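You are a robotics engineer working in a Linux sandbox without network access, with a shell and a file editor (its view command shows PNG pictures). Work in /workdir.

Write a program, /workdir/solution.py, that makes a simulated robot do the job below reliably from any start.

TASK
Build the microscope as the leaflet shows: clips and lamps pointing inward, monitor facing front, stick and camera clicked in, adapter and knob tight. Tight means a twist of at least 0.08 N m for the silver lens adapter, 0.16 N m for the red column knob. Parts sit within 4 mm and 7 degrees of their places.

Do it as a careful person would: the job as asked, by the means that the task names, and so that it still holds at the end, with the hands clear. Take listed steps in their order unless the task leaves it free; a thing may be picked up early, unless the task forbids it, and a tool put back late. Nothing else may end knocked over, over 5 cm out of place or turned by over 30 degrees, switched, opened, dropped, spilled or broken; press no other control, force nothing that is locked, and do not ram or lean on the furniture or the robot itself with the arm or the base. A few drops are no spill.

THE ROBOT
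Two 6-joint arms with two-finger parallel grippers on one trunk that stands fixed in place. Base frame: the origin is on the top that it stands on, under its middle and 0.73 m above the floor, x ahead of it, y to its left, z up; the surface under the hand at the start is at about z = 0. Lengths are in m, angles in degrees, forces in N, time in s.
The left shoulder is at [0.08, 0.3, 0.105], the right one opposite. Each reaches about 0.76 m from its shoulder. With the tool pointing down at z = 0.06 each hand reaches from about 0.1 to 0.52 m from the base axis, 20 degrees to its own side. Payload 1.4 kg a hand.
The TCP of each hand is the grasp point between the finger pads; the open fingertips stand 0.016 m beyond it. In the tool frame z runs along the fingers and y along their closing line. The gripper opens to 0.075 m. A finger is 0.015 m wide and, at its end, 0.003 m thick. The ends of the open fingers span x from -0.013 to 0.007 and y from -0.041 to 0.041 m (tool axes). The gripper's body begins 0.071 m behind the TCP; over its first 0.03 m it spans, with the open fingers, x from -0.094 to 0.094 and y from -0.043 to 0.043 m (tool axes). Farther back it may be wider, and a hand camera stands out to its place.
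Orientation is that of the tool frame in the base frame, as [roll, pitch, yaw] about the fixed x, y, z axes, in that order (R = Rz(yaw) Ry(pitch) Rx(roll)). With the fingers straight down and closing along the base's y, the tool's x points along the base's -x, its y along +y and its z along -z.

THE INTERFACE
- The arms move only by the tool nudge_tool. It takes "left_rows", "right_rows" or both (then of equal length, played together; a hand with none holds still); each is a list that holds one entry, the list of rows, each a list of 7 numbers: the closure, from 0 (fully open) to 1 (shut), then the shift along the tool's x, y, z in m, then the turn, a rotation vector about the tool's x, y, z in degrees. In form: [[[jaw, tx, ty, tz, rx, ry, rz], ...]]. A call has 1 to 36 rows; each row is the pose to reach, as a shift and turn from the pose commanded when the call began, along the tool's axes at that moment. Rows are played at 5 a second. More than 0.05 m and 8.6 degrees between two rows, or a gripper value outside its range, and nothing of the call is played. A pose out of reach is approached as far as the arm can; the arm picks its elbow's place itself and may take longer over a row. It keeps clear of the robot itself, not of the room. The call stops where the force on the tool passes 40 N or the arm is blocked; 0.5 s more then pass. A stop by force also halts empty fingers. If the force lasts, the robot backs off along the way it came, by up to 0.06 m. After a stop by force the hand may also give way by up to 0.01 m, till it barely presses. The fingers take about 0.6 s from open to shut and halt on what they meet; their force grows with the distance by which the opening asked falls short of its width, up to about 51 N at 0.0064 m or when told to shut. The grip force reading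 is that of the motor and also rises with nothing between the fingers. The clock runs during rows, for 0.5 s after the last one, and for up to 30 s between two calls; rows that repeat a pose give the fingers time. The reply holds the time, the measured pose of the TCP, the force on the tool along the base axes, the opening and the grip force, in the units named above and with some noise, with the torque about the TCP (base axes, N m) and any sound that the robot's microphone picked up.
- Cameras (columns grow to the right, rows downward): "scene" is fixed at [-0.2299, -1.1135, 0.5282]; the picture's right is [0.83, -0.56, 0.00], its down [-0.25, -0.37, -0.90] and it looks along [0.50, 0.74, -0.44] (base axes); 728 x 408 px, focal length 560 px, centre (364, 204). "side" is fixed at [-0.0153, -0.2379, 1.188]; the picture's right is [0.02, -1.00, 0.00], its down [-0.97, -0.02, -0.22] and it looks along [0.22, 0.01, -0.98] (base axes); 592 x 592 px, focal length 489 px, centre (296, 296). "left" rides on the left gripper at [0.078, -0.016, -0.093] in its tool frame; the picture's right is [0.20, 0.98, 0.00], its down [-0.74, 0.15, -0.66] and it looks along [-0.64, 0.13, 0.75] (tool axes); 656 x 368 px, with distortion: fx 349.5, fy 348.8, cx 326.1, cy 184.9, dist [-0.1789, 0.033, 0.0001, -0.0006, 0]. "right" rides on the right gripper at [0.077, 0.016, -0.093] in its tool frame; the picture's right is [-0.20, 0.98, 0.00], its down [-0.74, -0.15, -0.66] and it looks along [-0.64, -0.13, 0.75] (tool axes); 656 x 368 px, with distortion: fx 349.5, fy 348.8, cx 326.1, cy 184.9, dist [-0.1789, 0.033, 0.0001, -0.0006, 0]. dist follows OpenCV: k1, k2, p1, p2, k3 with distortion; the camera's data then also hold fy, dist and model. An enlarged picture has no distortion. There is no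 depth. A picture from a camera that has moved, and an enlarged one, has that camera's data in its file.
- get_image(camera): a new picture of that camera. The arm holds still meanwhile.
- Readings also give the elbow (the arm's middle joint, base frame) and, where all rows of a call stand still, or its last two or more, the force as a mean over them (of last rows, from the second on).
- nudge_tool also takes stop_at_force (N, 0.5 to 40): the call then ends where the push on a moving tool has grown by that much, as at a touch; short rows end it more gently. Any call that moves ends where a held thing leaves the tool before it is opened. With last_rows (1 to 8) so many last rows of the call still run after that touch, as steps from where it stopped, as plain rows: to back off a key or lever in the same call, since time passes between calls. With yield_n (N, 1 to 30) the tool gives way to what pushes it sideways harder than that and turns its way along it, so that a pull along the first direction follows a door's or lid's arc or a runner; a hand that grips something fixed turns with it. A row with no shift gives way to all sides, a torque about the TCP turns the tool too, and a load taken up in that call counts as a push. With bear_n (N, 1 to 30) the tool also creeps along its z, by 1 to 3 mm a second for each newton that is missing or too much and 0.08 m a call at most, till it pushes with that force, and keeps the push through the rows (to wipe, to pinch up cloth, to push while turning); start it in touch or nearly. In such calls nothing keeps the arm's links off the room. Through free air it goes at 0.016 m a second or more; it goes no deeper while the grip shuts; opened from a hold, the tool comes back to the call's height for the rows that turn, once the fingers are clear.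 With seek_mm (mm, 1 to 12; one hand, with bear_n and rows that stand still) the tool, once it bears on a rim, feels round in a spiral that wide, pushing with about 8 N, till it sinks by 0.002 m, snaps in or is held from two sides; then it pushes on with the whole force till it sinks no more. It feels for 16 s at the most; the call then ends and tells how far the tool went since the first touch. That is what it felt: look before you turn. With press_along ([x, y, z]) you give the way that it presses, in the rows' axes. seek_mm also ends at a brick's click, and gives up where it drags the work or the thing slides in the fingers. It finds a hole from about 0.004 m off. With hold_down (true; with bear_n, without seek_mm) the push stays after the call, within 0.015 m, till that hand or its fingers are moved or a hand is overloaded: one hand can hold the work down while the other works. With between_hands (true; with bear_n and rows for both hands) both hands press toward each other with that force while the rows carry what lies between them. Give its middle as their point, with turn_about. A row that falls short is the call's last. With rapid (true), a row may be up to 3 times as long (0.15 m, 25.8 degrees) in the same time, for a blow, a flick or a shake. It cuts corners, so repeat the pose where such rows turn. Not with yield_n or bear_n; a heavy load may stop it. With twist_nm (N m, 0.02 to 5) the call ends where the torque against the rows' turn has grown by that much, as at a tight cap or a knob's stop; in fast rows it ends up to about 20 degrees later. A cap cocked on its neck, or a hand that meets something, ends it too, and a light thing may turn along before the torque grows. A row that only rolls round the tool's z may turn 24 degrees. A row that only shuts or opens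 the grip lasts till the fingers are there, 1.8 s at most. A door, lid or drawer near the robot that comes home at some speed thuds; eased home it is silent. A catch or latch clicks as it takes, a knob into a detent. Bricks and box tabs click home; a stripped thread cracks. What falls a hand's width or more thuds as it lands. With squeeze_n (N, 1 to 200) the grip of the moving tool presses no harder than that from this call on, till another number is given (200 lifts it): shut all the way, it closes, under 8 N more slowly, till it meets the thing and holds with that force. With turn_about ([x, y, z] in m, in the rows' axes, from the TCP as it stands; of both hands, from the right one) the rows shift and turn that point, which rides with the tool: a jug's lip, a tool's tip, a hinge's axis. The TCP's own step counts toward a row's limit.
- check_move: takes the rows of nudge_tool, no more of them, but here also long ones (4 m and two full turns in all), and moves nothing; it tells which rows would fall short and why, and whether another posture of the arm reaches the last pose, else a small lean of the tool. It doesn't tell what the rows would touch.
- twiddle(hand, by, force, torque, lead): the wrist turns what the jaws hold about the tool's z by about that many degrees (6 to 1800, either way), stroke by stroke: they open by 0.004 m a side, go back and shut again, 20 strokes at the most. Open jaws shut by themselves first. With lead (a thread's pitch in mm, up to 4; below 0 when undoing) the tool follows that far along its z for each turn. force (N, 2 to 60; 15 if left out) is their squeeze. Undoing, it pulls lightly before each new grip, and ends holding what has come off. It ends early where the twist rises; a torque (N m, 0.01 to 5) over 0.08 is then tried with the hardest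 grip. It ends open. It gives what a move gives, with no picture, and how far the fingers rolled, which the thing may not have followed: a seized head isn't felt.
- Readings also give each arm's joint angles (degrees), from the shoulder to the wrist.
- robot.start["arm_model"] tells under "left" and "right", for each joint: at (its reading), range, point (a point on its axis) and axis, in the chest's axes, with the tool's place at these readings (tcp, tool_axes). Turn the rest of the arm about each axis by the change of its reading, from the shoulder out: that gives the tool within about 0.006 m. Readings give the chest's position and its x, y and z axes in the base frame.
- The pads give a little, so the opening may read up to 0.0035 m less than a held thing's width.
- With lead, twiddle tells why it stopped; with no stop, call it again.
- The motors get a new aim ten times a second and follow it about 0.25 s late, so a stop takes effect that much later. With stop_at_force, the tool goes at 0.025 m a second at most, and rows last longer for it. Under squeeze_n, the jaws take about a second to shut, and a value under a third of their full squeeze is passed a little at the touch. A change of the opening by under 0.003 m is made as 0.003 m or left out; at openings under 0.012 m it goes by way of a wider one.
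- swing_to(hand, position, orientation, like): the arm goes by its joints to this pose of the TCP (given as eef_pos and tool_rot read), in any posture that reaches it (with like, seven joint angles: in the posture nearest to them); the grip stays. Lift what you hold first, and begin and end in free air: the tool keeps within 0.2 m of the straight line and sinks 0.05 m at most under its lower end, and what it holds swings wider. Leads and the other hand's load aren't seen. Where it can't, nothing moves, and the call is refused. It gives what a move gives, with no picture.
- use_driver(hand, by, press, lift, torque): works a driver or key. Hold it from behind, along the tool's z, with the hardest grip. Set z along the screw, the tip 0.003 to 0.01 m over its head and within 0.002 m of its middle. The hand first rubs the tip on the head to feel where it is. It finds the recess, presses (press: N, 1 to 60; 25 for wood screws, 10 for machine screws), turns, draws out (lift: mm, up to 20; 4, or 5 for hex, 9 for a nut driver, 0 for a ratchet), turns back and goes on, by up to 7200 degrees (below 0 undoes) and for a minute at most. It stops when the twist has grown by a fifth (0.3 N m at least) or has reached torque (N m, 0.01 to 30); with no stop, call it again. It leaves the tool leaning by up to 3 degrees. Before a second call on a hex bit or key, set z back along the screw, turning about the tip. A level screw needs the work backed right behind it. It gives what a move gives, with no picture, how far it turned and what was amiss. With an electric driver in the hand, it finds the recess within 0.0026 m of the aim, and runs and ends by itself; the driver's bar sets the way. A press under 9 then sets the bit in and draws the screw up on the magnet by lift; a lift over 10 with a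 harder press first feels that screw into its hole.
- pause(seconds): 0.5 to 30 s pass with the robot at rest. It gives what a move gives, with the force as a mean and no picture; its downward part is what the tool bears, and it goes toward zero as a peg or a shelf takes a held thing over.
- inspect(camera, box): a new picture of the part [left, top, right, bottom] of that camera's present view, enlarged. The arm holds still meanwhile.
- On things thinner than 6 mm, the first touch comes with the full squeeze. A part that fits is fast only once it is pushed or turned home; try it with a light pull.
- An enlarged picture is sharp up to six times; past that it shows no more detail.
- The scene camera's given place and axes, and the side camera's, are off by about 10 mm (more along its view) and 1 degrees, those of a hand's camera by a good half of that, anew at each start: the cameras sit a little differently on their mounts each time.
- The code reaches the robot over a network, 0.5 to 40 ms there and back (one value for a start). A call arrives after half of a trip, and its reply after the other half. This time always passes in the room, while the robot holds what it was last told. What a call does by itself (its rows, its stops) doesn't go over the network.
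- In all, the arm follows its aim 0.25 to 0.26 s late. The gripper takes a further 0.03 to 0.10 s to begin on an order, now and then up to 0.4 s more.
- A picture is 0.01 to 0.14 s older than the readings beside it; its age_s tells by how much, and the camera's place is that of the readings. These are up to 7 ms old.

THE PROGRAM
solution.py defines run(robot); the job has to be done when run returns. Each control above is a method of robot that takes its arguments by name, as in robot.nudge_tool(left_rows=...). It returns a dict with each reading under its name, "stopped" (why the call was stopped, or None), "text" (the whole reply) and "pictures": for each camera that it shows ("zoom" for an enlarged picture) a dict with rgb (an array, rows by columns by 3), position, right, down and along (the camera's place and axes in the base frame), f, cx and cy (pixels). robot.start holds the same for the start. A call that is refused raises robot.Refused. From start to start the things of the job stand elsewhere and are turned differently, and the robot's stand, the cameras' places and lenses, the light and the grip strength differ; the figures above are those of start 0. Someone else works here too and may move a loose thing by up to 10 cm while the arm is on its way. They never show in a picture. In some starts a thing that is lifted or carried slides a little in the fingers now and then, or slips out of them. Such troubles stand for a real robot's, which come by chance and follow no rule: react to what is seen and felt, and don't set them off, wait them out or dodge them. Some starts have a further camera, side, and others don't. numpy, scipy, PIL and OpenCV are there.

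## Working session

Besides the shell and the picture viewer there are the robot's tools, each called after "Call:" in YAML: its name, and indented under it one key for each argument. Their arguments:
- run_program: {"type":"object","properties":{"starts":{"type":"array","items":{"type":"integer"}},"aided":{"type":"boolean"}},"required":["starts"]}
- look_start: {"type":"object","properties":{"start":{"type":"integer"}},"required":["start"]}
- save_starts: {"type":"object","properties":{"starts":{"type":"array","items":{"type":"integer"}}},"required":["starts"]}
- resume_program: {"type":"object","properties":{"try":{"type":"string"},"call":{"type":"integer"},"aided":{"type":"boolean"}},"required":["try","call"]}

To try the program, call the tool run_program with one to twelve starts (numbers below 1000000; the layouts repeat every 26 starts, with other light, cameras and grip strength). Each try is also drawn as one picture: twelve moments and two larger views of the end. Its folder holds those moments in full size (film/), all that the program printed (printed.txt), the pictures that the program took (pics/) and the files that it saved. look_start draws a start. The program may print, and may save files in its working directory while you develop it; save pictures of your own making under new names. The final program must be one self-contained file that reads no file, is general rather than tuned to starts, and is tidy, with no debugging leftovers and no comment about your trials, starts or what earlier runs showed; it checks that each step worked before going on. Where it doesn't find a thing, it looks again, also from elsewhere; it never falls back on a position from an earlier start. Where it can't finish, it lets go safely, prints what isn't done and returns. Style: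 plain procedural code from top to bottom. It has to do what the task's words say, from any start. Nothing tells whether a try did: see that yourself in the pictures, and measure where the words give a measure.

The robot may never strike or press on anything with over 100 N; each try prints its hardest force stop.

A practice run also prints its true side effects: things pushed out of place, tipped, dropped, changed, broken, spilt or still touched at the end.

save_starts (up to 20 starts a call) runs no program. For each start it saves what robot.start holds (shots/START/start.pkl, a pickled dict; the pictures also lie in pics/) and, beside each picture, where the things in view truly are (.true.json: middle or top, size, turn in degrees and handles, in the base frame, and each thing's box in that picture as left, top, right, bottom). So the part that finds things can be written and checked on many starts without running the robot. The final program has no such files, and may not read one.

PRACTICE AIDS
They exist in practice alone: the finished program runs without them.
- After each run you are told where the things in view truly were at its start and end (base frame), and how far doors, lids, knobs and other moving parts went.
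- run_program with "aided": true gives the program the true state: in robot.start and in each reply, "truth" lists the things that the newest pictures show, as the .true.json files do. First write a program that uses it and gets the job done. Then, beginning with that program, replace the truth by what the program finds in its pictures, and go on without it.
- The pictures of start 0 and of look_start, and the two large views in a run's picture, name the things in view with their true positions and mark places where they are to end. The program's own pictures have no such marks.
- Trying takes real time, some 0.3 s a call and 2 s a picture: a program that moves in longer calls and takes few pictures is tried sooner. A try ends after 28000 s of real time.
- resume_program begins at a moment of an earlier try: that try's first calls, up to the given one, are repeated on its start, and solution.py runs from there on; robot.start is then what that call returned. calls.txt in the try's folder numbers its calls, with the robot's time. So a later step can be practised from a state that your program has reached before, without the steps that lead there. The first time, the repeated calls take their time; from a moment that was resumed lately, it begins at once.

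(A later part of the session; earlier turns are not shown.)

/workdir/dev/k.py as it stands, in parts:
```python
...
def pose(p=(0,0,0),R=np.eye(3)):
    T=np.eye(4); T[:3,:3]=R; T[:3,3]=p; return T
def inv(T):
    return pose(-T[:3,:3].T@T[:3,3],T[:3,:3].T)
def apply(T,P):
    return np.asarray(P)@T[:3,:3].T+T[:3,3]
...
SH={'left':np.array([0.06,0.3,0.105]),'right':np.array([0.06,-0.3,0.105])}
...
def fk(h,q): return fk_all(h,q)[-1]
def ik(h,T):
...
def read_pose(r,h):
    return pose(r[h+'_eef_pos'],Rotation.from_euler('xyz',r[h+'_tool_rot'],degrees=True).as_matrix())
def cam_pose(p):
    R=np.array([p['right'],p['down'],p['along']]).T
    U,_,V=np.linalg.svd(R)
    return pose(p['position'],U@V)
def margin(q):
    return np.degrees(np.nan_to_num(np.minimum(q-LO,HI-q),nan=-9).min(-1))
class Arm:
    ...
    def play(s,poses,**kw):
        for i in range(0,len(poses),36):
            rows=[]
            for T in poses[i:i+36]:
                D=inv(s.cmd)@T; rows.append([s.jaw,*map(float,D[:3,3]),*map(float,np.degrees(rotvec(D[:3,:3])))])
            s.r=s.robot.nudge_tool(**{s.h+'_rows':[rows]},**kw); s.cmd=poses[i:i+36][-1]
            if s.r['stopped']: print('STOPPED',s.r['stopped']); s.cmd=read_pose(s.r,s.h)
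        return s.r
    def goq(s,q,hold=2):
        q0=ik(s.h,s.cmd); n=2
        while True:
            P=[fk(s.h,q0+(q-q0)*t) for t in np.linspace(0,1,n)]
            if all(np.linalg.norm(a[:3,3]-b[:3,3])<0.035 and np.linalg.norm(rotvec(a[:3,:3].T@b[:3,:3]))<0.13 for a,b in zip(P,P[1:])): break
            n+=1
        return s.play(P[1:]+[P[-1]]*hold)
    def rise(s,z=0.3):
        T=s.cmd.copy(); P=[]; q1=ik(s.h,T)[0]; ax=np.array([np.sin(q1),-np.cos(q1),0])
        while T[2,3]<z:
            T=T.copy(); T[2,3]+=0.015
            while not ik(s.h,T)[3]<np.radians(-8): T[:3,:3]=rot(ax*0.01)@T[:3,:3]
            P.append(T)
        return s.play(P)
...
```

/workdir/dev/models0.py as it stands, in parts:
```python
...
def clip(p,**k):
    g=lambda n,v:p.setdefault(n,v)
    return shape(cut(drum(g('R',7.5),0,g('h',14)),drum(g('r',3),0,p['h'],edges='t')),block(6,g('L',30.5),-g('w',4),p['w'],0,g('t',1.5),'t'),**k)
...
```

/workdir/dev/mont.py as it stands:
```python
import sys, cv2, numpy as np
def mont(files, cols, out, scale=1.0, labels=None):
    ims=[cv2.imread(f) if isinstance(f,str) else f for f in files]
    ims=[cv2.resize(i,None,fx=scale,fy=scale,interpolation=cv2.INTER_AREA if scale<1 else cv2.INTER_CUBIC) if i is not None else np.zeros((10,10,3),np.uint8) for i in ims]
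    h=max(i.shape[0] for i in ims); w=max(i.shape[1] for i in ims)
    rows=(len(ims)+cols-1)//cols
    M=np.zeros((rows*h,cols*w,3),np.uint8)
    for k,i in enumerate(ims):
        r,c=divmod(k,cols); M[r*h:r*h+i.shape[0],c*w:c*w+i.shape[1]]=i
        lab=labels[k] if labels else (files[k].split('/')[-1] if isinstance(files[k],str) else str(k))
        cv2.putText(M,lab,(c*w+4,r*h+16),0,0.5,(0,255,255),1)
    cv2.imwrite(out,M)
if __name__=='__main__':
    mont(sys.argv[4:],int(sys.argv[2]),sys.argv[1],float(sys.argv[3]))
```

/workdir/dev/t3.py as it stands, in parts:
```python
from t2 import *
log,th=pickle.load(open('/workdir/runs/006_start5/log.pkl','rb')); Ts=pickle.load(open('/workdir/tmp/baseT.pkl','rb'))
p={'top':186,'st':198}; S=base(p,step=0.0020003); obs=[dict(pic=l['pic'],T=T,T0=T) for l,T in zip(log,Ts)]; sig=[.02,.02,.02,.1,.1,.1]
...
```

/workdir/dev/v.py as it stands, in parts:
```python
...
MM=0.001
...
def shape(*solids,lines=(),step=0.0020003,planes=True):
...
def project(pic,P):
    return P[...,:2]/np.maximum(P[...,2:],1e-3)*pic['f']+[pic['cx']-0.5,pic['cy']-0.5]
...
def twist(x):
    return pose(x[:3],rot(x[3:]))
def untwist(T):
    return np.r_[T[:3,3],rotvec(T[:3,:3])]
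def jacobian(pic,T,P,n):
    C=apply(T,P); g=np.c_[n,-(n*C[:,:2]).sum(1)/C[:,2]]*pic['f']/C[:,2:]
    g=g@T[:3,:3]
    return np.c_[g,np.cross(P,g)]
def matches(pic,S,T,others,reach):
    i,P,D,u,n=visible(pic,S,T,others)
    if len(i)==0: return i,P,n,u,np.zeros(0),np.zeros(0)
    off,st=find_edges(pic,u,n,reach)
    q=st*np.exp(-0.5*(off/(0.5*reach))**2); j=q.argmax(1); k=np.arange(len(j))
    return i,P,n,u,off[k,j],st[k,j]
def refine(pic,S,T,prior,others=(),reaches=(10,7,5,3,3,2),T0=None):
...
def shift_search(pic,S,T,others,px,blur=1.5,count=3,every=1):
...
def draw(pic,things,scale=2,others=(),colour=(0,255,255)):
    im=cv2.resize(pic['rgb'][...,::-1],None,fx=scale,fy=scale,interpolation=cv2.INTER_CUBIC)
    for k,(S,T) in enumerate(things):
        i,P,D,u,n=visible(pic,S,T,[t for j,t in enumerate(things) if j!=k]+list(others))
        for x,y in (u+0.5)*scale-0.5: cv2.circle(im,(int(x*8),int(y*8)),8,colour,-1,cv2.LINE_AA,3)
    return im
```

View /workdir/start0/pics/000_scene.png

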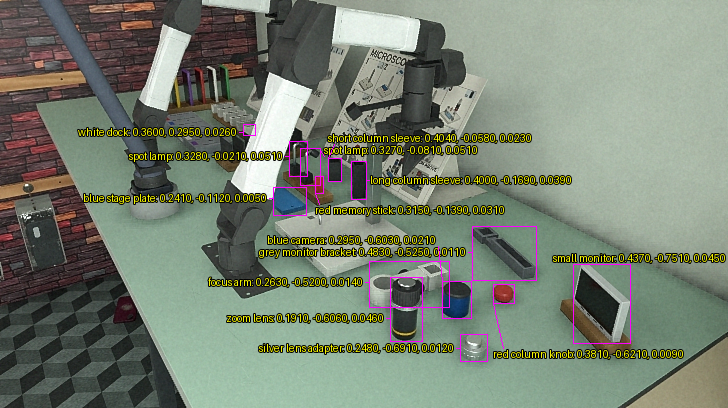

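View /workdir/start0/pics/000_side.png

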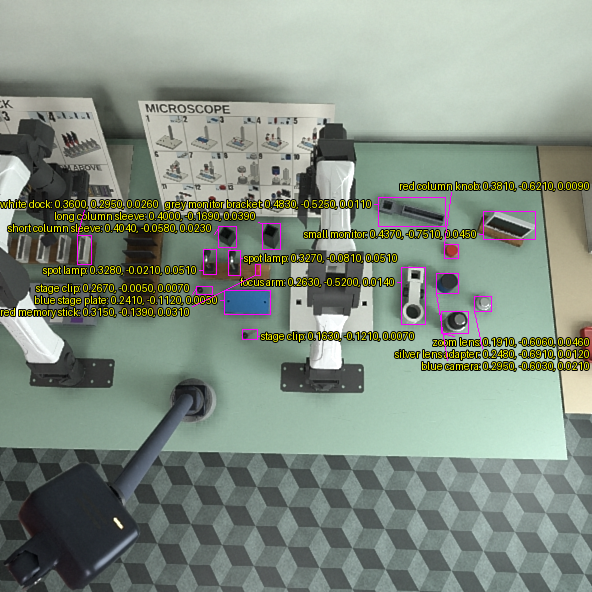

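View /workdir/start0/pics/000_right.png

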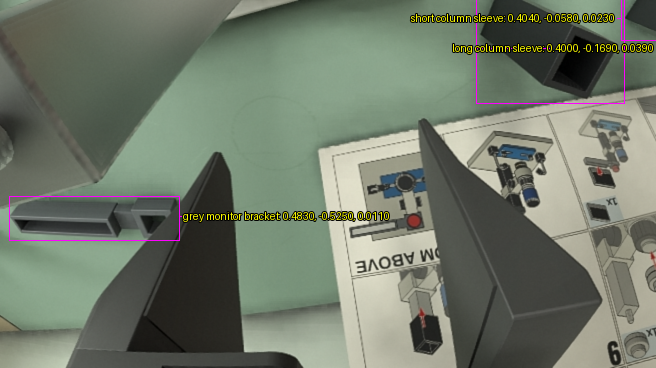

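```bash
cd /workdir && cat > dev/g1.py <<'E'
from models0 import *
from mont import mont
import pickle
log,th=pickle.load(open('/workdir/runs/007_start1/log.pkl','rb'))
G=[l for l in log if 'gripper' in l['name']]
print([(l['name'],l.keys(),l['pic']['rgb'].shape) for l in G])
mont([l['pic']['rgb'][...,::-1].copy() for l in G],2,'/workdir/tmp/a.png')
log=pickle.load(open('/workdir/runs/008_start18/log.pkl','rb'))
G=[l for l in log if l['name']=='fingers']
print([(l['hand'],l['r'][l['hand']+'_opening'],l['pic']['f'],l['pic']['rgb'].shape) for l in G])
mont([l['pic']['rgb'][...,::-1].copy() for l in G[:5:2]+G[6:11:2]],3,'/workdir/tmp/b.png')
E
cd dev && python3 g1.py; python3 - <<'E'
import pickle,numpy as np
np.set_printoptions(precision=3,suppress=True)
for s in range(26):
    d=pickle.load(open(f'/workdir/shots/{s}/start.pkl','rb'))
    p=d['pictures']['scene']; print(s,np.array(p['position']),np.array(p['along']),p['f'],p['rgb'].shape,d['pictures']['left']['f'],d['pictures']['right']['f'],d['pictures']['right']['rgb'].shape, d['left_opening'])
print(d.keys()); print(d['arm_model']['right'])
E
```

```text
[('gripper', dict_keys(['name', 'pic', 'cam', 'r']), (408, 728, 3)), ('gripper', dict_keys(['name', 'pic', 'cam', 'r']), (592, 592, 3)), ('gripper', dict_keys(['name', 'pic', 'cam', 'r']), (408, 728, 3)), ('gripper', dict_keys(['name', 'pic', 'cam', 'r']), (592, 592, 3)), ('gripper', dict_keys(['name', 'pic', 'cam', 'r']), (408, 728, 3)), ('gripper', dict_keys(['name', 'pic', 'cam', 'r']), (592, 592, 3)), ('gripper', dict_keys(['name', 'pic', 'cam', 'r']), (408, 728, 3)), ('gripper', dict_keys(['name', 'pic', 'cam', 'r']), (592, 592, 3)), ('gripper', dict_keys(['name', 'pic', 'cam', 'r']), (408, 728, 3)), ('gripper', dict_keys(['name', 'pic', 'cam', 'r']), (592, 592, 3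)), ('gripper', dict_keys(['name', 'pic', 'cam', 'r']), (408, 728, 3)), ('gripper', dict_keys(['name', 'pic', 'cam', 'r']), (592, 592, 3))]
[('left', 0.075, 392.2, (373, 656, 3)), ('left', 0.0559, 392.2, (373, 656, 3)), ('left', 0.0381, 392.2, (373, 656, 3)), ('left', 0.019, 392.2, (373, 656, 3)), ('left', 0.0, 392.2, (373, 656, 3)), ('left', 0.0746, 392.2, (373, 656, 3)), ('right', 0.075, 392.2, (373, 656, 3)), ('right', 0.0559, 392.2, (373, 656, 3)), ('right', 0.0381, 392.2, (373, 656, 3)), ('right', 0.019, 392.2, (373, 656, 3)), ('right', 0.0, 392.2, (373, 656, 3)), ('right', 0.0746, 392.2, (373, 656, 3))]
0 [-0.23  -1.113  0.528] [ 0.503  0.743 -0.441] 560.5 (408, 728, 3) 349.5 349.5 (368, 656, 3) 0.075
1 [ 0.303 -0.731  0.497] [-0.076  0.895 -0.44 ] 505.6 (408, 728, 3) 349.5 349.5 (368, 656, 3) 0.0751
2 [-0.346  0.537  0.447] [ 0.667 -0.666 -0.333] 560.5 (408, 728, 3) 349.5 349.5 (368, 656, 3) 0.0749
3 [-0.567 -1.286  0.553] [ 0.617  0.706 -0.346] 560.5 (408, 728, 3) 349.5 349.5 (368, 656, 3) 0.0751
4 [ 0.079 -1.131  0.463] [ 0.204  0.868 -0.453] 484.1 (408, 728, 3) 349.5 349.5 (368, 656, 3) 0.075
5 [ 0.549 -1.375  0.607] [-0.192  0.891 -0.411] 560.5 (408, 728, 3) 349.5 349.5 (368, 656, 3) 0.075
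6 [-0.627  0.714  0.653] [ 0.676 -0.627 -0.388] 560.5 (408, 728, 3) 349.5 349.5 (368, 656, 3) 0.0751
7 [-0.233  0.583  0.547] [ 0.542 -0.71  -0.449] 560.5 (408, 728, 3) 349.5 349.5 (368, 656, 3) 0.0751
8 [-0.474 -1.375  0.531] [ 0.544  0.774 -0.325] 560.5 (408, 728, 3) 349.5 349.5 (368, 656, 3) 0.0751
9 [-0.022 -1.086  0.535] [ 0.276  0.809 -0.518] 460.0 (408, 728, 3) 349.5 349.5 (368, 656, 3) 0.0751
10 [-0.485 -1.071  0.589] [ 0.579  0.731 -0.361] 560.5 (408, 728, 3) 349.5 349.5 (368, 656, 3) 0.0749
11 [-0.262 -1.087  0.391] [ 0.611  0.736 -0.291] 560.5 (408, 728, 3) 349.5 349.5 (368, 656, 3) 0.075
12 [-0.573 -1.331  0.405] [ 0.615  0.762 -0.204] 560.5 (408, 728, 3) 349.5 349.5 (368, 656, 3) 0.075
13 [-0.705  0.668  0.706] [ 0.7   -0.578 -0.42 ] 560.5 (408, 728, 3) 349.5 349.5 (368, 656, 3) 0.0751
14 [-0.64   0.722  0.643] [ 0.685 -0.635 -0.356] 560.5 (408, 728, 3) 349.5 349.5 (368, 656, 3) 0.0749
15 [ 0.242 -1.46   0.616] [ 0.024  0.907 -0.421] 560.5 (408, 728, 3) 349.5 349.5 (368, 656, 3) 0.075
16 [-0.724  0.734  0.448] [ 0.742 -0.632 -0.221] 560.5 (408, 728, 3) 349.5 349.5 (368, 656, 3) 0.075
17 [-0.287 -1.429  0.541] [ 0.399  0.849 -0.346] 560.5 (408, 728, 3) 349.5 349.5 (368, 656, 3) 0.075
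18 [-0.463 -0.994  0.698] [ 0.562  0.698 -0.443] 560.5 (408, 728, 3) 349.5 349.5 (368, 656, 3) 0.075
19 [-0.156  0.648  0.576] [ 0.46  -0.784 -0.417] 560.5 (408, 728, 3) 349.5 349.5 (368, 656, 3) 0.075
20 [-0.15   0.66   0.382] [ 0.553 -0.773 -0.311] 531.4 (408, 728, 3) 349.5 349.5 (368, 656, 3) 0.075
21 [ 0.127 -0.981  0.334] [ 0.131  0.954 -0.271] 560.5 (408, 728, 3) 349.5 349.5 (368, 656, 3) 0.075
22 [ 0.063 -1.564  0.436] [ 0.141  0.959 -0.246] 560.5 (408, 728, 3) 349.5 349.5 (368, 656, 3) 0.0751
23 [-0.519 -1.359  0.412] [ 0.584  0.783 -0.213] 560.5 (408, 728, 3) 349.5 349.5 (368, 656, 3) 0.0749
24 [-0.708  0.656  0.655] [ 0.723 -0.567 -0.395] 560.5 (408, 728, 3) 349.5 349.5 (368, 656, 3) 0.075
25 [-0.746  0.682  0.511] [ 0.747 -0.604 -0.276] 560.5 (408, 728, 3) 349.5 349.5 (368, 656, 3) 0.075
dict_keys(['stopped', 'text', 'time_s', 'left_eef_pos', 'left_tool_rot', 'left_contact_force', 'left_wrist_torque', 'left_opening', 'left_gripper_force', 'left_joint angles', 'left_elbow', 'right_eef_pos', 'right_tool_rot', 'right_contact_force', 'right_wrist_torque', 'right_opening', 'right_gripper_force', 'right_joint angles', 'right_elbow', 'chest position', 'chest axes', 'pictures', 'arm_model'])
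{'at': [0.41, 25.6, 0.0, 73.49, 82.04, 89.69, 0.61], 'range': [[-148.0, 173.0], [-88.0, 118.0], [0.0, 0.0], [2.0, 175.0], [-88.0, 88.0], [2.0, 178.0], [-118.0, 118.0]], 'point': [[0.06, -0.3, -0.0409], [0.08, -0.2998, 0.0], [0.08, -0.2998, 0.0], [0.1941, -0.299, 0.2381], [0.4454, -0.2972, 0.2587], [0.4835, -0.297, 0.1839], [0.4433, -0.2971, 0.1494]], 'axis': [[0.0, 0.0, 1.0], [-0.0072, 1.0, 0.0], [0.0, 0.0, 0.0], [-0.0072, 1.0, 0.0], [-0.0072, 1.0, 0.0], [-0.9998, -0.0072, 0.0197], [-0.0197, 0.0052, -0.9998]], 'slides': [False, False, False, False, False, False, False], 'tcp': [0.3967, -0.2962, 0.0193], 'tool_axes': [[-0.9998, 0.0034, 0.0197], [0.0035, 1.0, 0.0051], [-0.0197, 0.0052, -0.9998]]}
```

View /workdir/tmp/a.png

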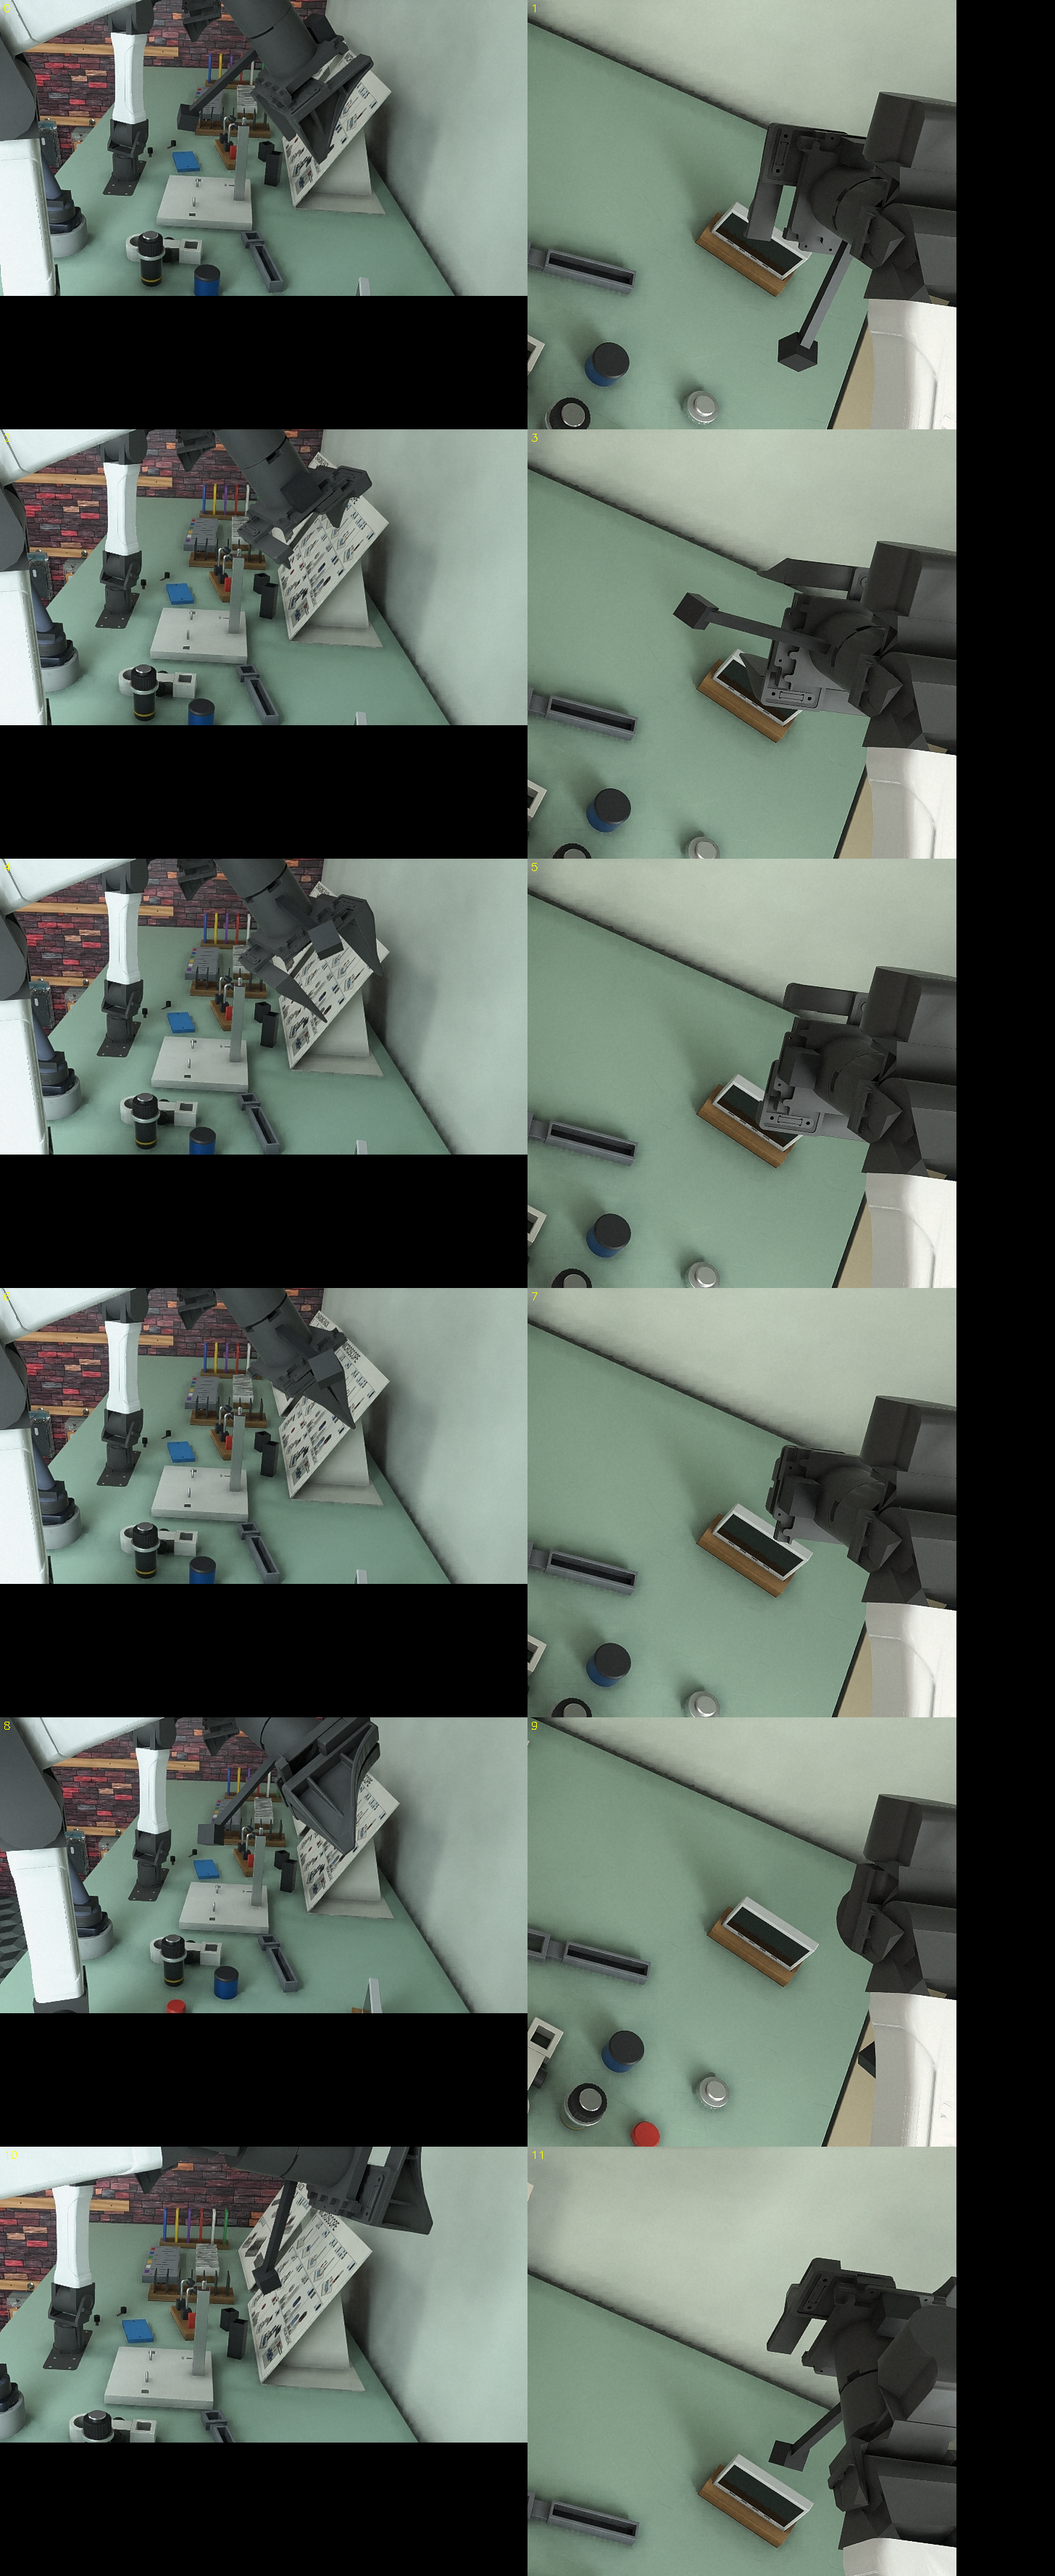

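View /workdir/tmp/b.png

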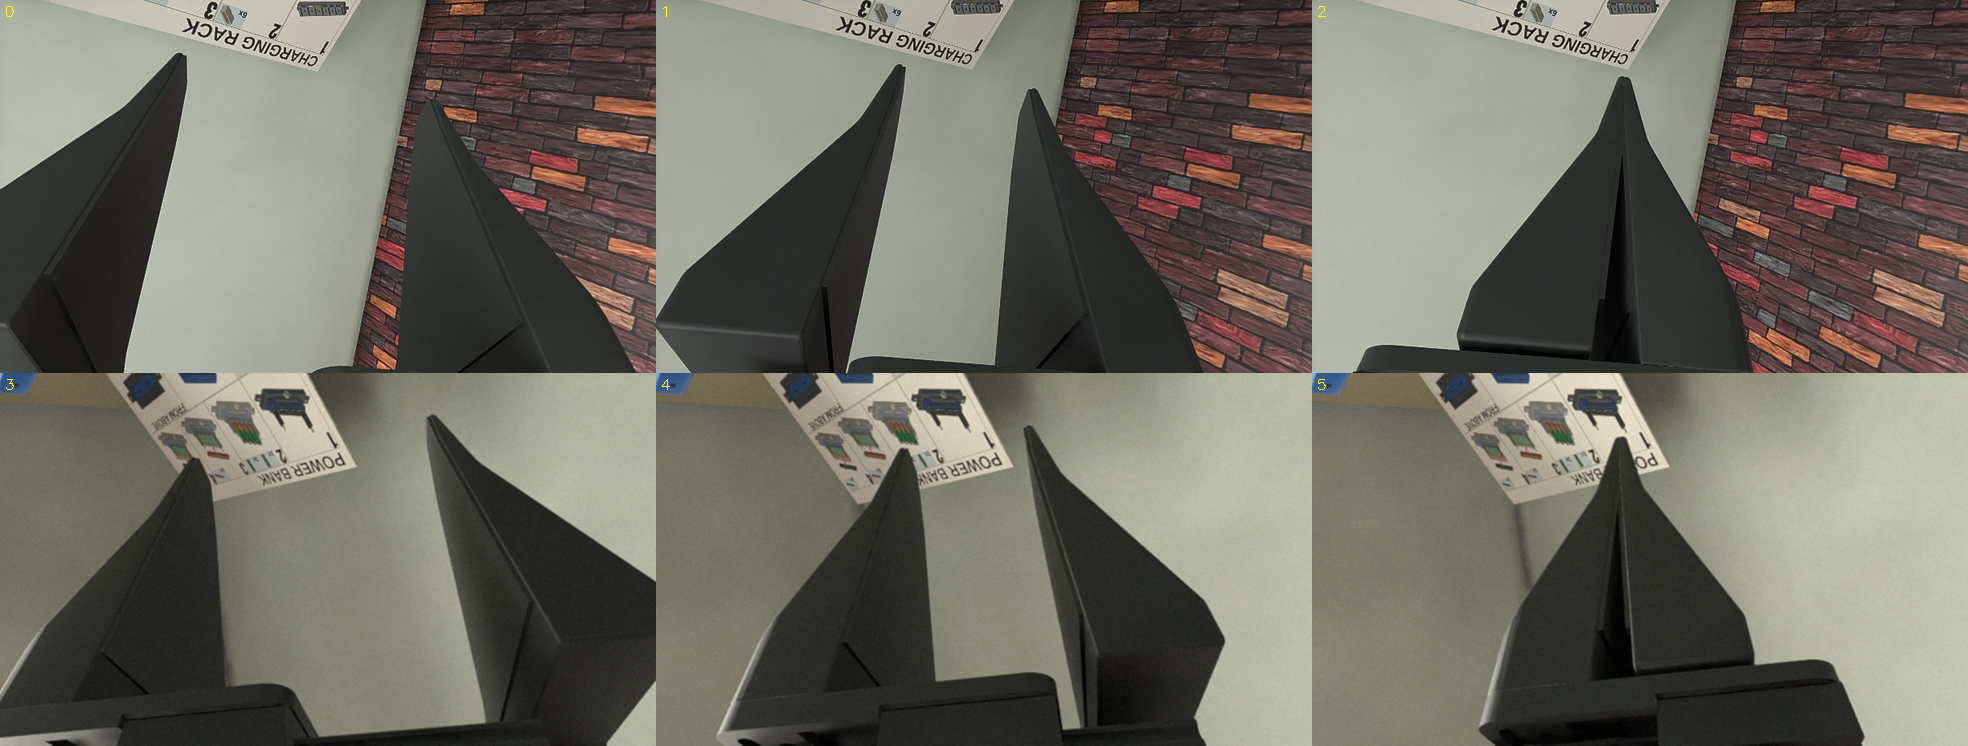

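```bash
cd /workdir && cat > solution.py <<'E'
import sys, pickle
sys.path.insert(0,'/workdir/dev')
from k import *
def run(robot):
    log=[]
    A={h:Arm(robot,h) for h in SH}
    for a in A.values(): a.rise(0.3)
    sc=robot.start['pictures']['scene']; C=cam_pose(sc); a=A['right']
    def snap(name,cam,box):
        z=robot.inspect(camera=cam,box=[int(b) for b in box])['pictures']['zoom']
        log.append(dict(name=name,pic=z,hand=a.h,cmd=a.cmd,r={k:v for k,v in a.r.items() if k not in('pictures','truth')}))
    def outside(name,size=0.13,at=(-0.02,0,-0.07)):
        p=apply(inv(C),apply(read_pose(a.r,'right'),at)); u=p[:2]/p[2]*sc['f']+[sc['cx'],sc['cy']]; s=size/p[2]*sc['f']
        snap(name,'scene',np.clip([u[0]-1.5*s,u[1]-s,u[0]+1.5*s,u[1]+s],0,[728,408,728,408]))
    P=np.array([0.45,-0.42,0.33]); v=P-C[:3,3]; v/=np.linalg.norm(v)
    z=np.array([1,0,-0.4]); z=z-v*(z@v); z/=np.linalg.norm(z)
    for name,R in (('side',np.c_[np.cross(v,z),v,z]),('front',np.c_[-v,np.cross(z,-v),z]),('back',np.c_[v,np.cross(z,v),z])):
        q=ik('right',pose(P,R)); print(name,np.degrees(q),margin(q))
        a.goq(q,3)
        for jaw in (0,0.6):
            a.jaw=jaw; a.play([a.cmd]*5); outside(name)
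        outside(name+'wide',0.22,(-0.04,0,-0.18))
    for h,a in A.items():
        a.goq(np.radians([0,-10,5,-25,40 if h=='left' else -40,0 ]))
        for jaw in (0,0.3,0.6,1):
            a.jaw=jaw; a.play([a.cmd]*6); snap('fingers',h,(40,40,616,368))
    pickle.dump(log,open('log.pkl','wb'))
E
python3 - <<'E'
import sys; sys.path.insert(0,'dev')
from k import *
for h,s in (('left',40),('right',-40)):
    print(fk(h,np.radians([0,-10,5,-25,s,0])))
E
```

```text
[[-0.866   0.3214  0.383   0.3355]
 [ 0.      0.766  -0.6428  0.1932]
 [-0.5    -0.5567 -0.6634  0.2498]
 [ 0.      0.      0.      1.    ]]
[[-0.866  -0.3214  0.383   0.3355]
 [ 0.      0.766   0.6428 -0.1932]
 [-0.5     0.5567 -0.6634  0.2498]
 [ 0.      0.      0.      1.    ]]
```

Call:
run_program:
  starts: [15]

```text
start 15: the program ran to its end; ended at 51 s after 38 calls; force stops 0; side effects: none; picture: runs/009_start15/film.png
truly, at the start (base frame, m): blue stage plate middle [0.192, -0.135, 0.005], turned -53.0 degrees; stage clip middle [0.268, -0.028, 0.007], turned -100.0 degrees; spot lamp middle [0.328, -0.021, 0.051], turned 3.0 degrees; stage clip middle [0.214, 0.028, 0.007], turned -59.0 degrees; spot lamp middle [0.331, -0.081, 0.051], turned 3.0 degrees; long column sleeve middle [0.399, -0.144, 0.039], turned -97.0 degrees; short column sleeve middle [0.391, -0.028, 0.023], turned -76.0 degrees; focus arm middle [0.226, -0.49, 0.014], turned -100.0 degrees; zoom lens middle [0.229, -0.574, 0.046], turned -82.0 degrees; grey monitor bracket middle [0.393, -0.548, 0.011], turned -87.0 degrees; small monitor middle [0.482, -0.644, 0.045], turned -57.0 degrees; red memory stick middle [0.324, -0.139, 0.031], turned -87.0 degrees; silver lens adapter middle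 [0.122, -0.582, 0.012], turned -100.0 degrees; blue camera middle [0.3, -0.601, 0.021], turned -68.0 degrees; red column knob middle [0.184, -0.663, 0.009], turned -115.0 degrees; white dock middle [0.36, 0.295, 0.026], turned -90.0 degrees
truly, at the end (base frame, m): blue stage plate middle [0.192, -0.135, 0.005], turned -53.0 degrees; stage clip middle [0.268, -0.028, 0.007], turned -100.0 degrees; spot lamp middle [0.328, -0.021, 0.051], turned 3.0 degrees; stage clip middle [0.214, 0.028, 0.007], turned -59.0 degrees; spot lamp middle [0.331, -0.081, 0.051], turned 3.0 degrees; long column sleeve middle [0.399, -0.144, 0.039], turned -97.0 degrees; short column sleeve middle [0.391, -0.028, 0.023], turned -76.0 degrees; focus arm middle [0.226, -0.49, 0.014], turned -100.0 degrees; zoom lens middle [0.229, -0.574, 0.046], turned -82.0 degrees; grey monitor bracket middle [0.393, -0.548, 0.011], turned -87.0 degrees; small monitor middle [0.482, -0.644, 0.045], turned -57.0 degrees; red memory stick middle [0.324, -0.139, 0.031], turned -87.0 degrees; silver lens adapter middle [0.122, -0.582, 0.012], turned -100.0 degrees; blue camera middle [0.3, -0.601, 0.021], turned -68.0 degrees; red column knob middle [0.184, -0.663, 0.009], turned -115.0 degrees; black divider middle [0.347, 0.152, 0.036], turned 0.0 degrees
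side [-14.8692 -14.1664   8.4138 -66.0425   1.4514 -15.4164] 61.04253057318051
front [  -7.7894  -19.9317   24.4249  -76.101     8.174  -103.1869] 11.81305269937415
back [-26.9598 -16.9753  17.1329 -71.6663 -10.0288  70.7733] 44.22665717709959
```

```bash
cd /workdir/dev && cat > g2.py <<'E'
from models0 import *
from mont import mont
import pickle
log=pickle.load(open('/workdir/runs/009_start15/log.pkl','rb'))
ims=[]
for l in log[:9]:
    pic=l['pic']; T=inv(cam_pose(pic))@read_pose(l['r'],'right'); n=l['name']
    ax=(2,0) if n.startswith('side') else (2,1)
    wide='wide' in n; s=1.6 if wide else 3.2
    us=np.arange(-400 if wide else -190,50,1/s); vs=np.arange(-150 if wide else -110,150 if wide else 110,1/s)
    P=np.zeros((len(vs),len(us),3)); P[...,2]=us*MM; P[...,ax[1]]=vs[:,None]*MM
    if ax[1]==1: P[...,0]=-0.03
    u=project(pic,apply(T,P)).astype(np.float32)
    im=cv2.remap(pic['rgb'][...,::-1],u[...,0],u[...,1],cv2.INTER_CUBIC); im=(255*(im/255.)**0.55).astype(np.uint8)
    g=50 if wide else 20
    for a in range(-400,50,g):
        x=int((a-us[0])*s); cv2.line(im,(x,0),(x,2000),(0,255,255) if a else (0,0,255),1); cv2.putText(im,str(a),(x+2,im.shape[0]-4),0,0.4,(255,0,0))
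    for a in range(-200,200,g):
        y=int((a-vs[0])*s); cv2.line(im,(0,y),(2000,y),(0,255,255) if a else (0,0,255),1); cv2.putText(im,str(a),(2,y-2),0,0.4,(255,0,0))
    ims.append(im)
mont([ims[i] for i in (0,3,6,4)],2,'/workdir/tmp/a.png')
mont([ims[i] for i in (2,5)],2,'/workdir/tmp/b.png')
E
python3 g2.py
```

```text
(no output)
```

View /workdir/tmp/a.png

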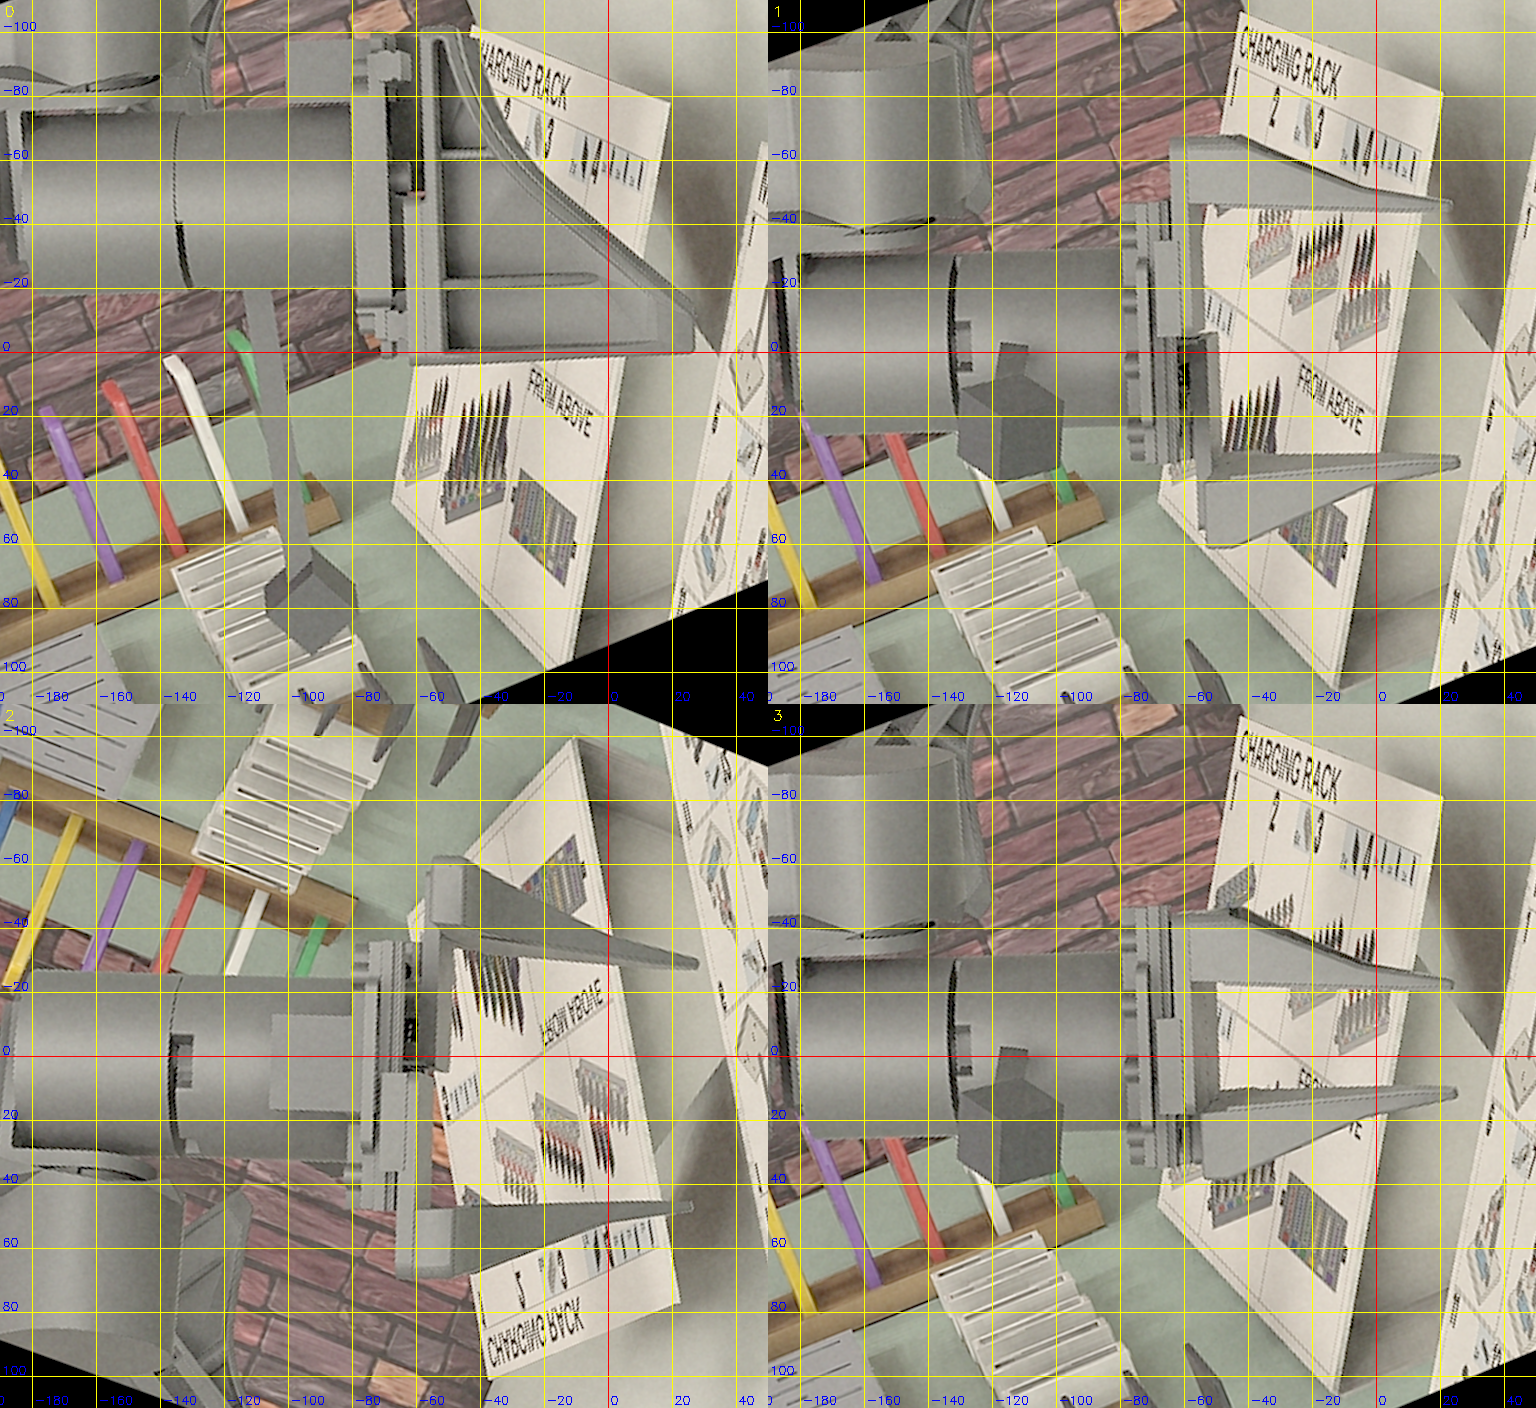

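View /workdir/tmp/b.png

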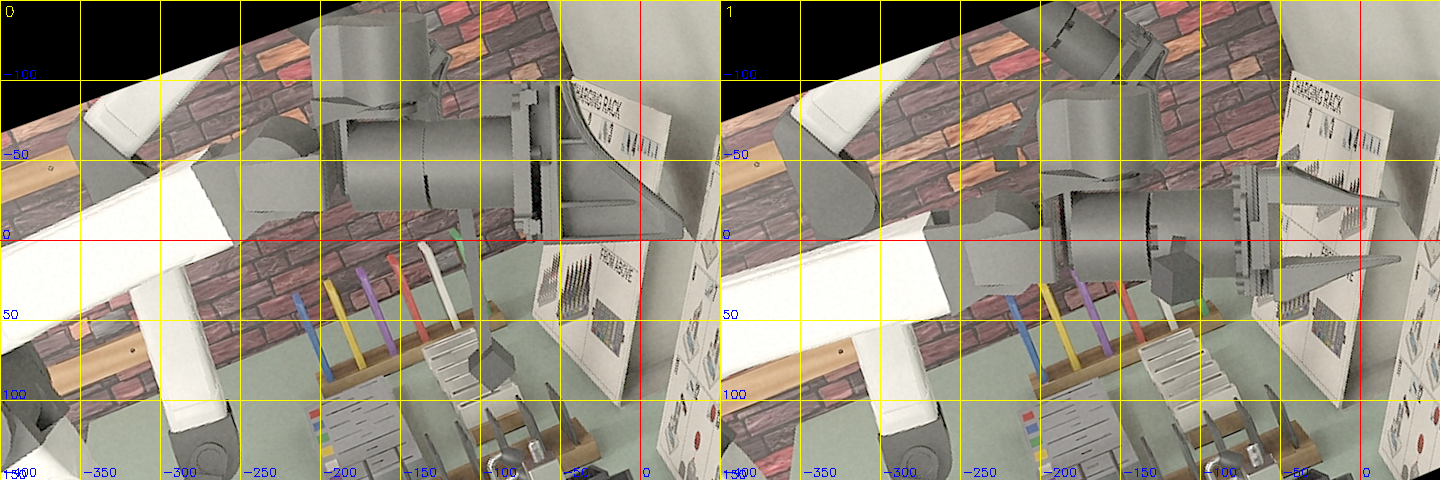

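```bash
cd /workdir
cd dev && cat > g3.py <<'E'
from models0 import *
from mont import mont
import pickle
def solid(pts,lines):
    c=MM*np.array(pts,float)
    return dict(corners=c,lines=[(c[i],c[j]) for i,j in lines],rings=[],flanks=[],holes=[])
def fingers(p,op,**k):
    g=lambda n,v:p.setdefault(n,v); out=[]
    for s in (1,-1):
        V=lambda x,d,z:(x,s*(op/2+d),z)
        x0,x1,x2=g('x0',6),g('x1',6),g('x2',6); zt=g('zt',15); z1=g('z1',-10); z2=g('z2',-50)
        a=[V(x0,0,zt),V(x0,g('d0',2.5),zt),V(g('b0',-9),p['d0'],g('zb',15)),V(p['b0'],0,p['zb'])]
        b=[V(x1,g('i1',0.3),z1),V(x1,g('d1',6.5),z1),V(g('b1',-31),p['d1'],z1),V(p['b1'],p['i1'],z1)]
        c=[V(x2,g('i2',2.5),z2),V(x2,g('d2',21),z2),V(g('b2',-66),p['d2'],z2),V(p['b2'],p['i2'],z2)]
        out+=[solid(a+b,[(1,5),(3,7),(0,1),(0,3)]),solid(b+c,[(1,5),(3,7)])]
    return shape(*out,**k)
def load():
    obs=[]
    for f in ('006_start5','008_start18','008_start21','009_start15'):
        log=pickle.load(open(f'/workdir/runs/{f}/log.pkl','rb')); log=log[0] if isinstance(log,tuple) else log
        for l in log:
            if l['name']=='fingers':
                P={h:np.linalg.norm(np.array(l['pic']['position'])-l['r'][h+'_eef_pos']) for h in SH}; h=min(P,key=P.get)
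                obs.append(dict(key=f+h,pic=l['pic'],op=l['r'][h+'_opening']*1000,T0=inv(cam_pose(l['pic']))@read_pose(l['r'],h)))
    return obs
if __name__=='__main__':
    obs=load(); p={}; keys=sorted({o['key'] for o in obs}); T={}; prior=np.diag(1/np.array([.008]*3+[.008]*3)**2)
    for k in keys:
        o=[o for o in obs if o['key']==k][0]; S=fingers(p,o['op'],step=0.001); best=(0,None)
        for dz in (-0.008,0,0.008):
            T1=pose((0,0,dz))@o['T0']
            for dx,dy,mid in shift_search(o['pic'],S,T1,(),50,2.5,2):
                T2,sc,H=refine(o['pic'],S,pose((dx*mid[2],dy*mid[2],0))@T1,prior,reaches=(14,10,7,5,5),T0=o['T0'])
                if sc>best[0]: best=(sc,T2)
        T[k]=best[1]; print(k,round(best[0],2),untwist(inv(o['T0'])@T[k])*[1000,1000,1000,57,57,57])
    free=[k for k in p if k not in('z2',)]; p0=dict(p); n=len(free)
    for reach in (12,10,8,6,5,4,3,3,2,2,2):
        A=np.zeros((n+6*len(keys),)*2); b=np.zeros(len(A)); A[:n,:n]=np.eye(n)/9; b[:n]=[(p0[k]-p[k])/9 for k in free]; scs=[]
        for j,k in enumerate(keys):
            o=[o for o in obs if o['key']==k][0]; sl=slice(n+6*j,n+6*j+6); A[sl,sl]+=prior*30; b[sl]-=30*prior@untwist(inv(o['T0'])@T[k])
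        for o in obs:
            j=keys.index(o['key']); Tk=T[o['key']]; S=fingers(p,o['op'],step=0.0010003); pic=o['pic']
            i,Q,nn,u,off,st=matches(pic,S,Tk,(),reach); J=jacobian(pic,Tk,Q,nn)
            G=np.array([(J[:,:3]*(fingers({**p,k:p[k]+1e-5},o['op'],step=0.0010003,planes=False)['P'][i]-Q)).sum(1)/1e-5 for k in free]).T
            M=np.zeros((len(i),len(A))); M[:,:n]=G; M[:,n+6*j:n+6*j+6]=J; w=st/(1+(off/(0.3*reach))**2)**2
            A+=M.T@(M*w[:,None]); b+=M.T@(w*off); scs.append(np.mean(st*np.exp(-0.5*(off/0.8)**2)))
        d=np.linalg.solve(A,b)
        for k,x in zip(free,d): p[k]+=x
        for j,k in enumerate(keys): T[k]=T[k]@twist(d[n+6*j:n+6*j+6])
    print({k:round(v,2) for k,v in p.items()},np.round(scs,2))
    for k in keys:
        o=[o for o in obs if o['key']==k][0]; print(k,untwist(inv(o['T0'])@T[k])*[1000,1000,1000,57,57,57])
    pickle.dump((p,T),open('/workdir/tmp/fing.pkl','wb'))
    mont([draw(o['pic'],[(fingers(p,o['op'],step=0.002),T[o['key']])],1) for o in obs[::6][:6]],3,'/workdir/tmp/a.png')
E
time python3 g3.py
```

```text
006_start5right 0.55 [  1.7396   2.3151 -12.4091  -0.3201  -0.9027   0.1627]
008_start18left 0.59 [  7.8455  -5.3019 -10.2227  -0.2056  -0.8843   0.3035]
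008_start18right 0.57 [ 8.7758 -1.5432 -2.216   0.3937 -0.9379 -0.1716]
008_start21left 0.57 [-4.2439  2.9223  0.2843 -0.3353 -0.8056  0.1436]
008_start21right 0.61 [ 2.719   6.0796 -3.4464  0.1049 -1.1611 -0.1236]
009_start15left 0.66 [ -1.9937  -1.1673 -10.9661  -0.1953  -1.0148   0.0816]
009_start15right 0.62 [-3.2438 -1.0578  4.2741  0.3071 -0.8388 -0.1344]
{'x0': np.float64(5.65), 'x1': np.float64(5.89), 'x2': np.float64(6.03), 'zt': np.float64(13.25), 'z1': np.float64(-13.98), 'z2': -50, 'd0': np.float64(2.87), 'b0': np.float64(-7.3), 'zb': np.float64(12.66), 'i1': np.float64(0.77), 'd1': np.float64(7.55), 'b1': np.float64(-29.59), 'i2': np.float64(3.05), 'd2': np.float64(22.41), 'b2': np.float64(-62.18)} [0.76 0.81 0.83 0.85 0.05 0.76 0.82 0.87 0.88 0.06 0.75 0.81 0.82 0.82 0.75 0.06 0.82 0.77 0.73 0.82 0.79 0.06 0.77 0.87 0.85 0.83 0.84 0.16 0.85 0.92 0.92 0.86 0.08
 0.85 0.88 0.83 0.07]
006_start5right [ 0.1321  2.3642 -7.8902 -0.7588 -0.0361  0.232 ]
008_start18left [ 6.6289 -5.2886 -5.6021 -0.0484  0.1888  0.1996]
008_start18right [ 7.4626 -1.4012  2.5362  0.3844 -0.1085  0.2855]
008_start21left [-5.7984  2.9645  4.8181 -0.0368  0.0717 -0.0315]
008_start21right [ 1.4259  5.961   1.2766 -0.1    -0.056  -0.1779]
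009_start15left [-3.5456 -1.2056 -6.423  -0.0206 -0.0872 -0.1122]
009_start15right [-4.7636 -1.0838  8.6973  0.0587  0.04    0.0237]
real	0m4.077s
user	0m6.317s
sys	0m0.337s
```

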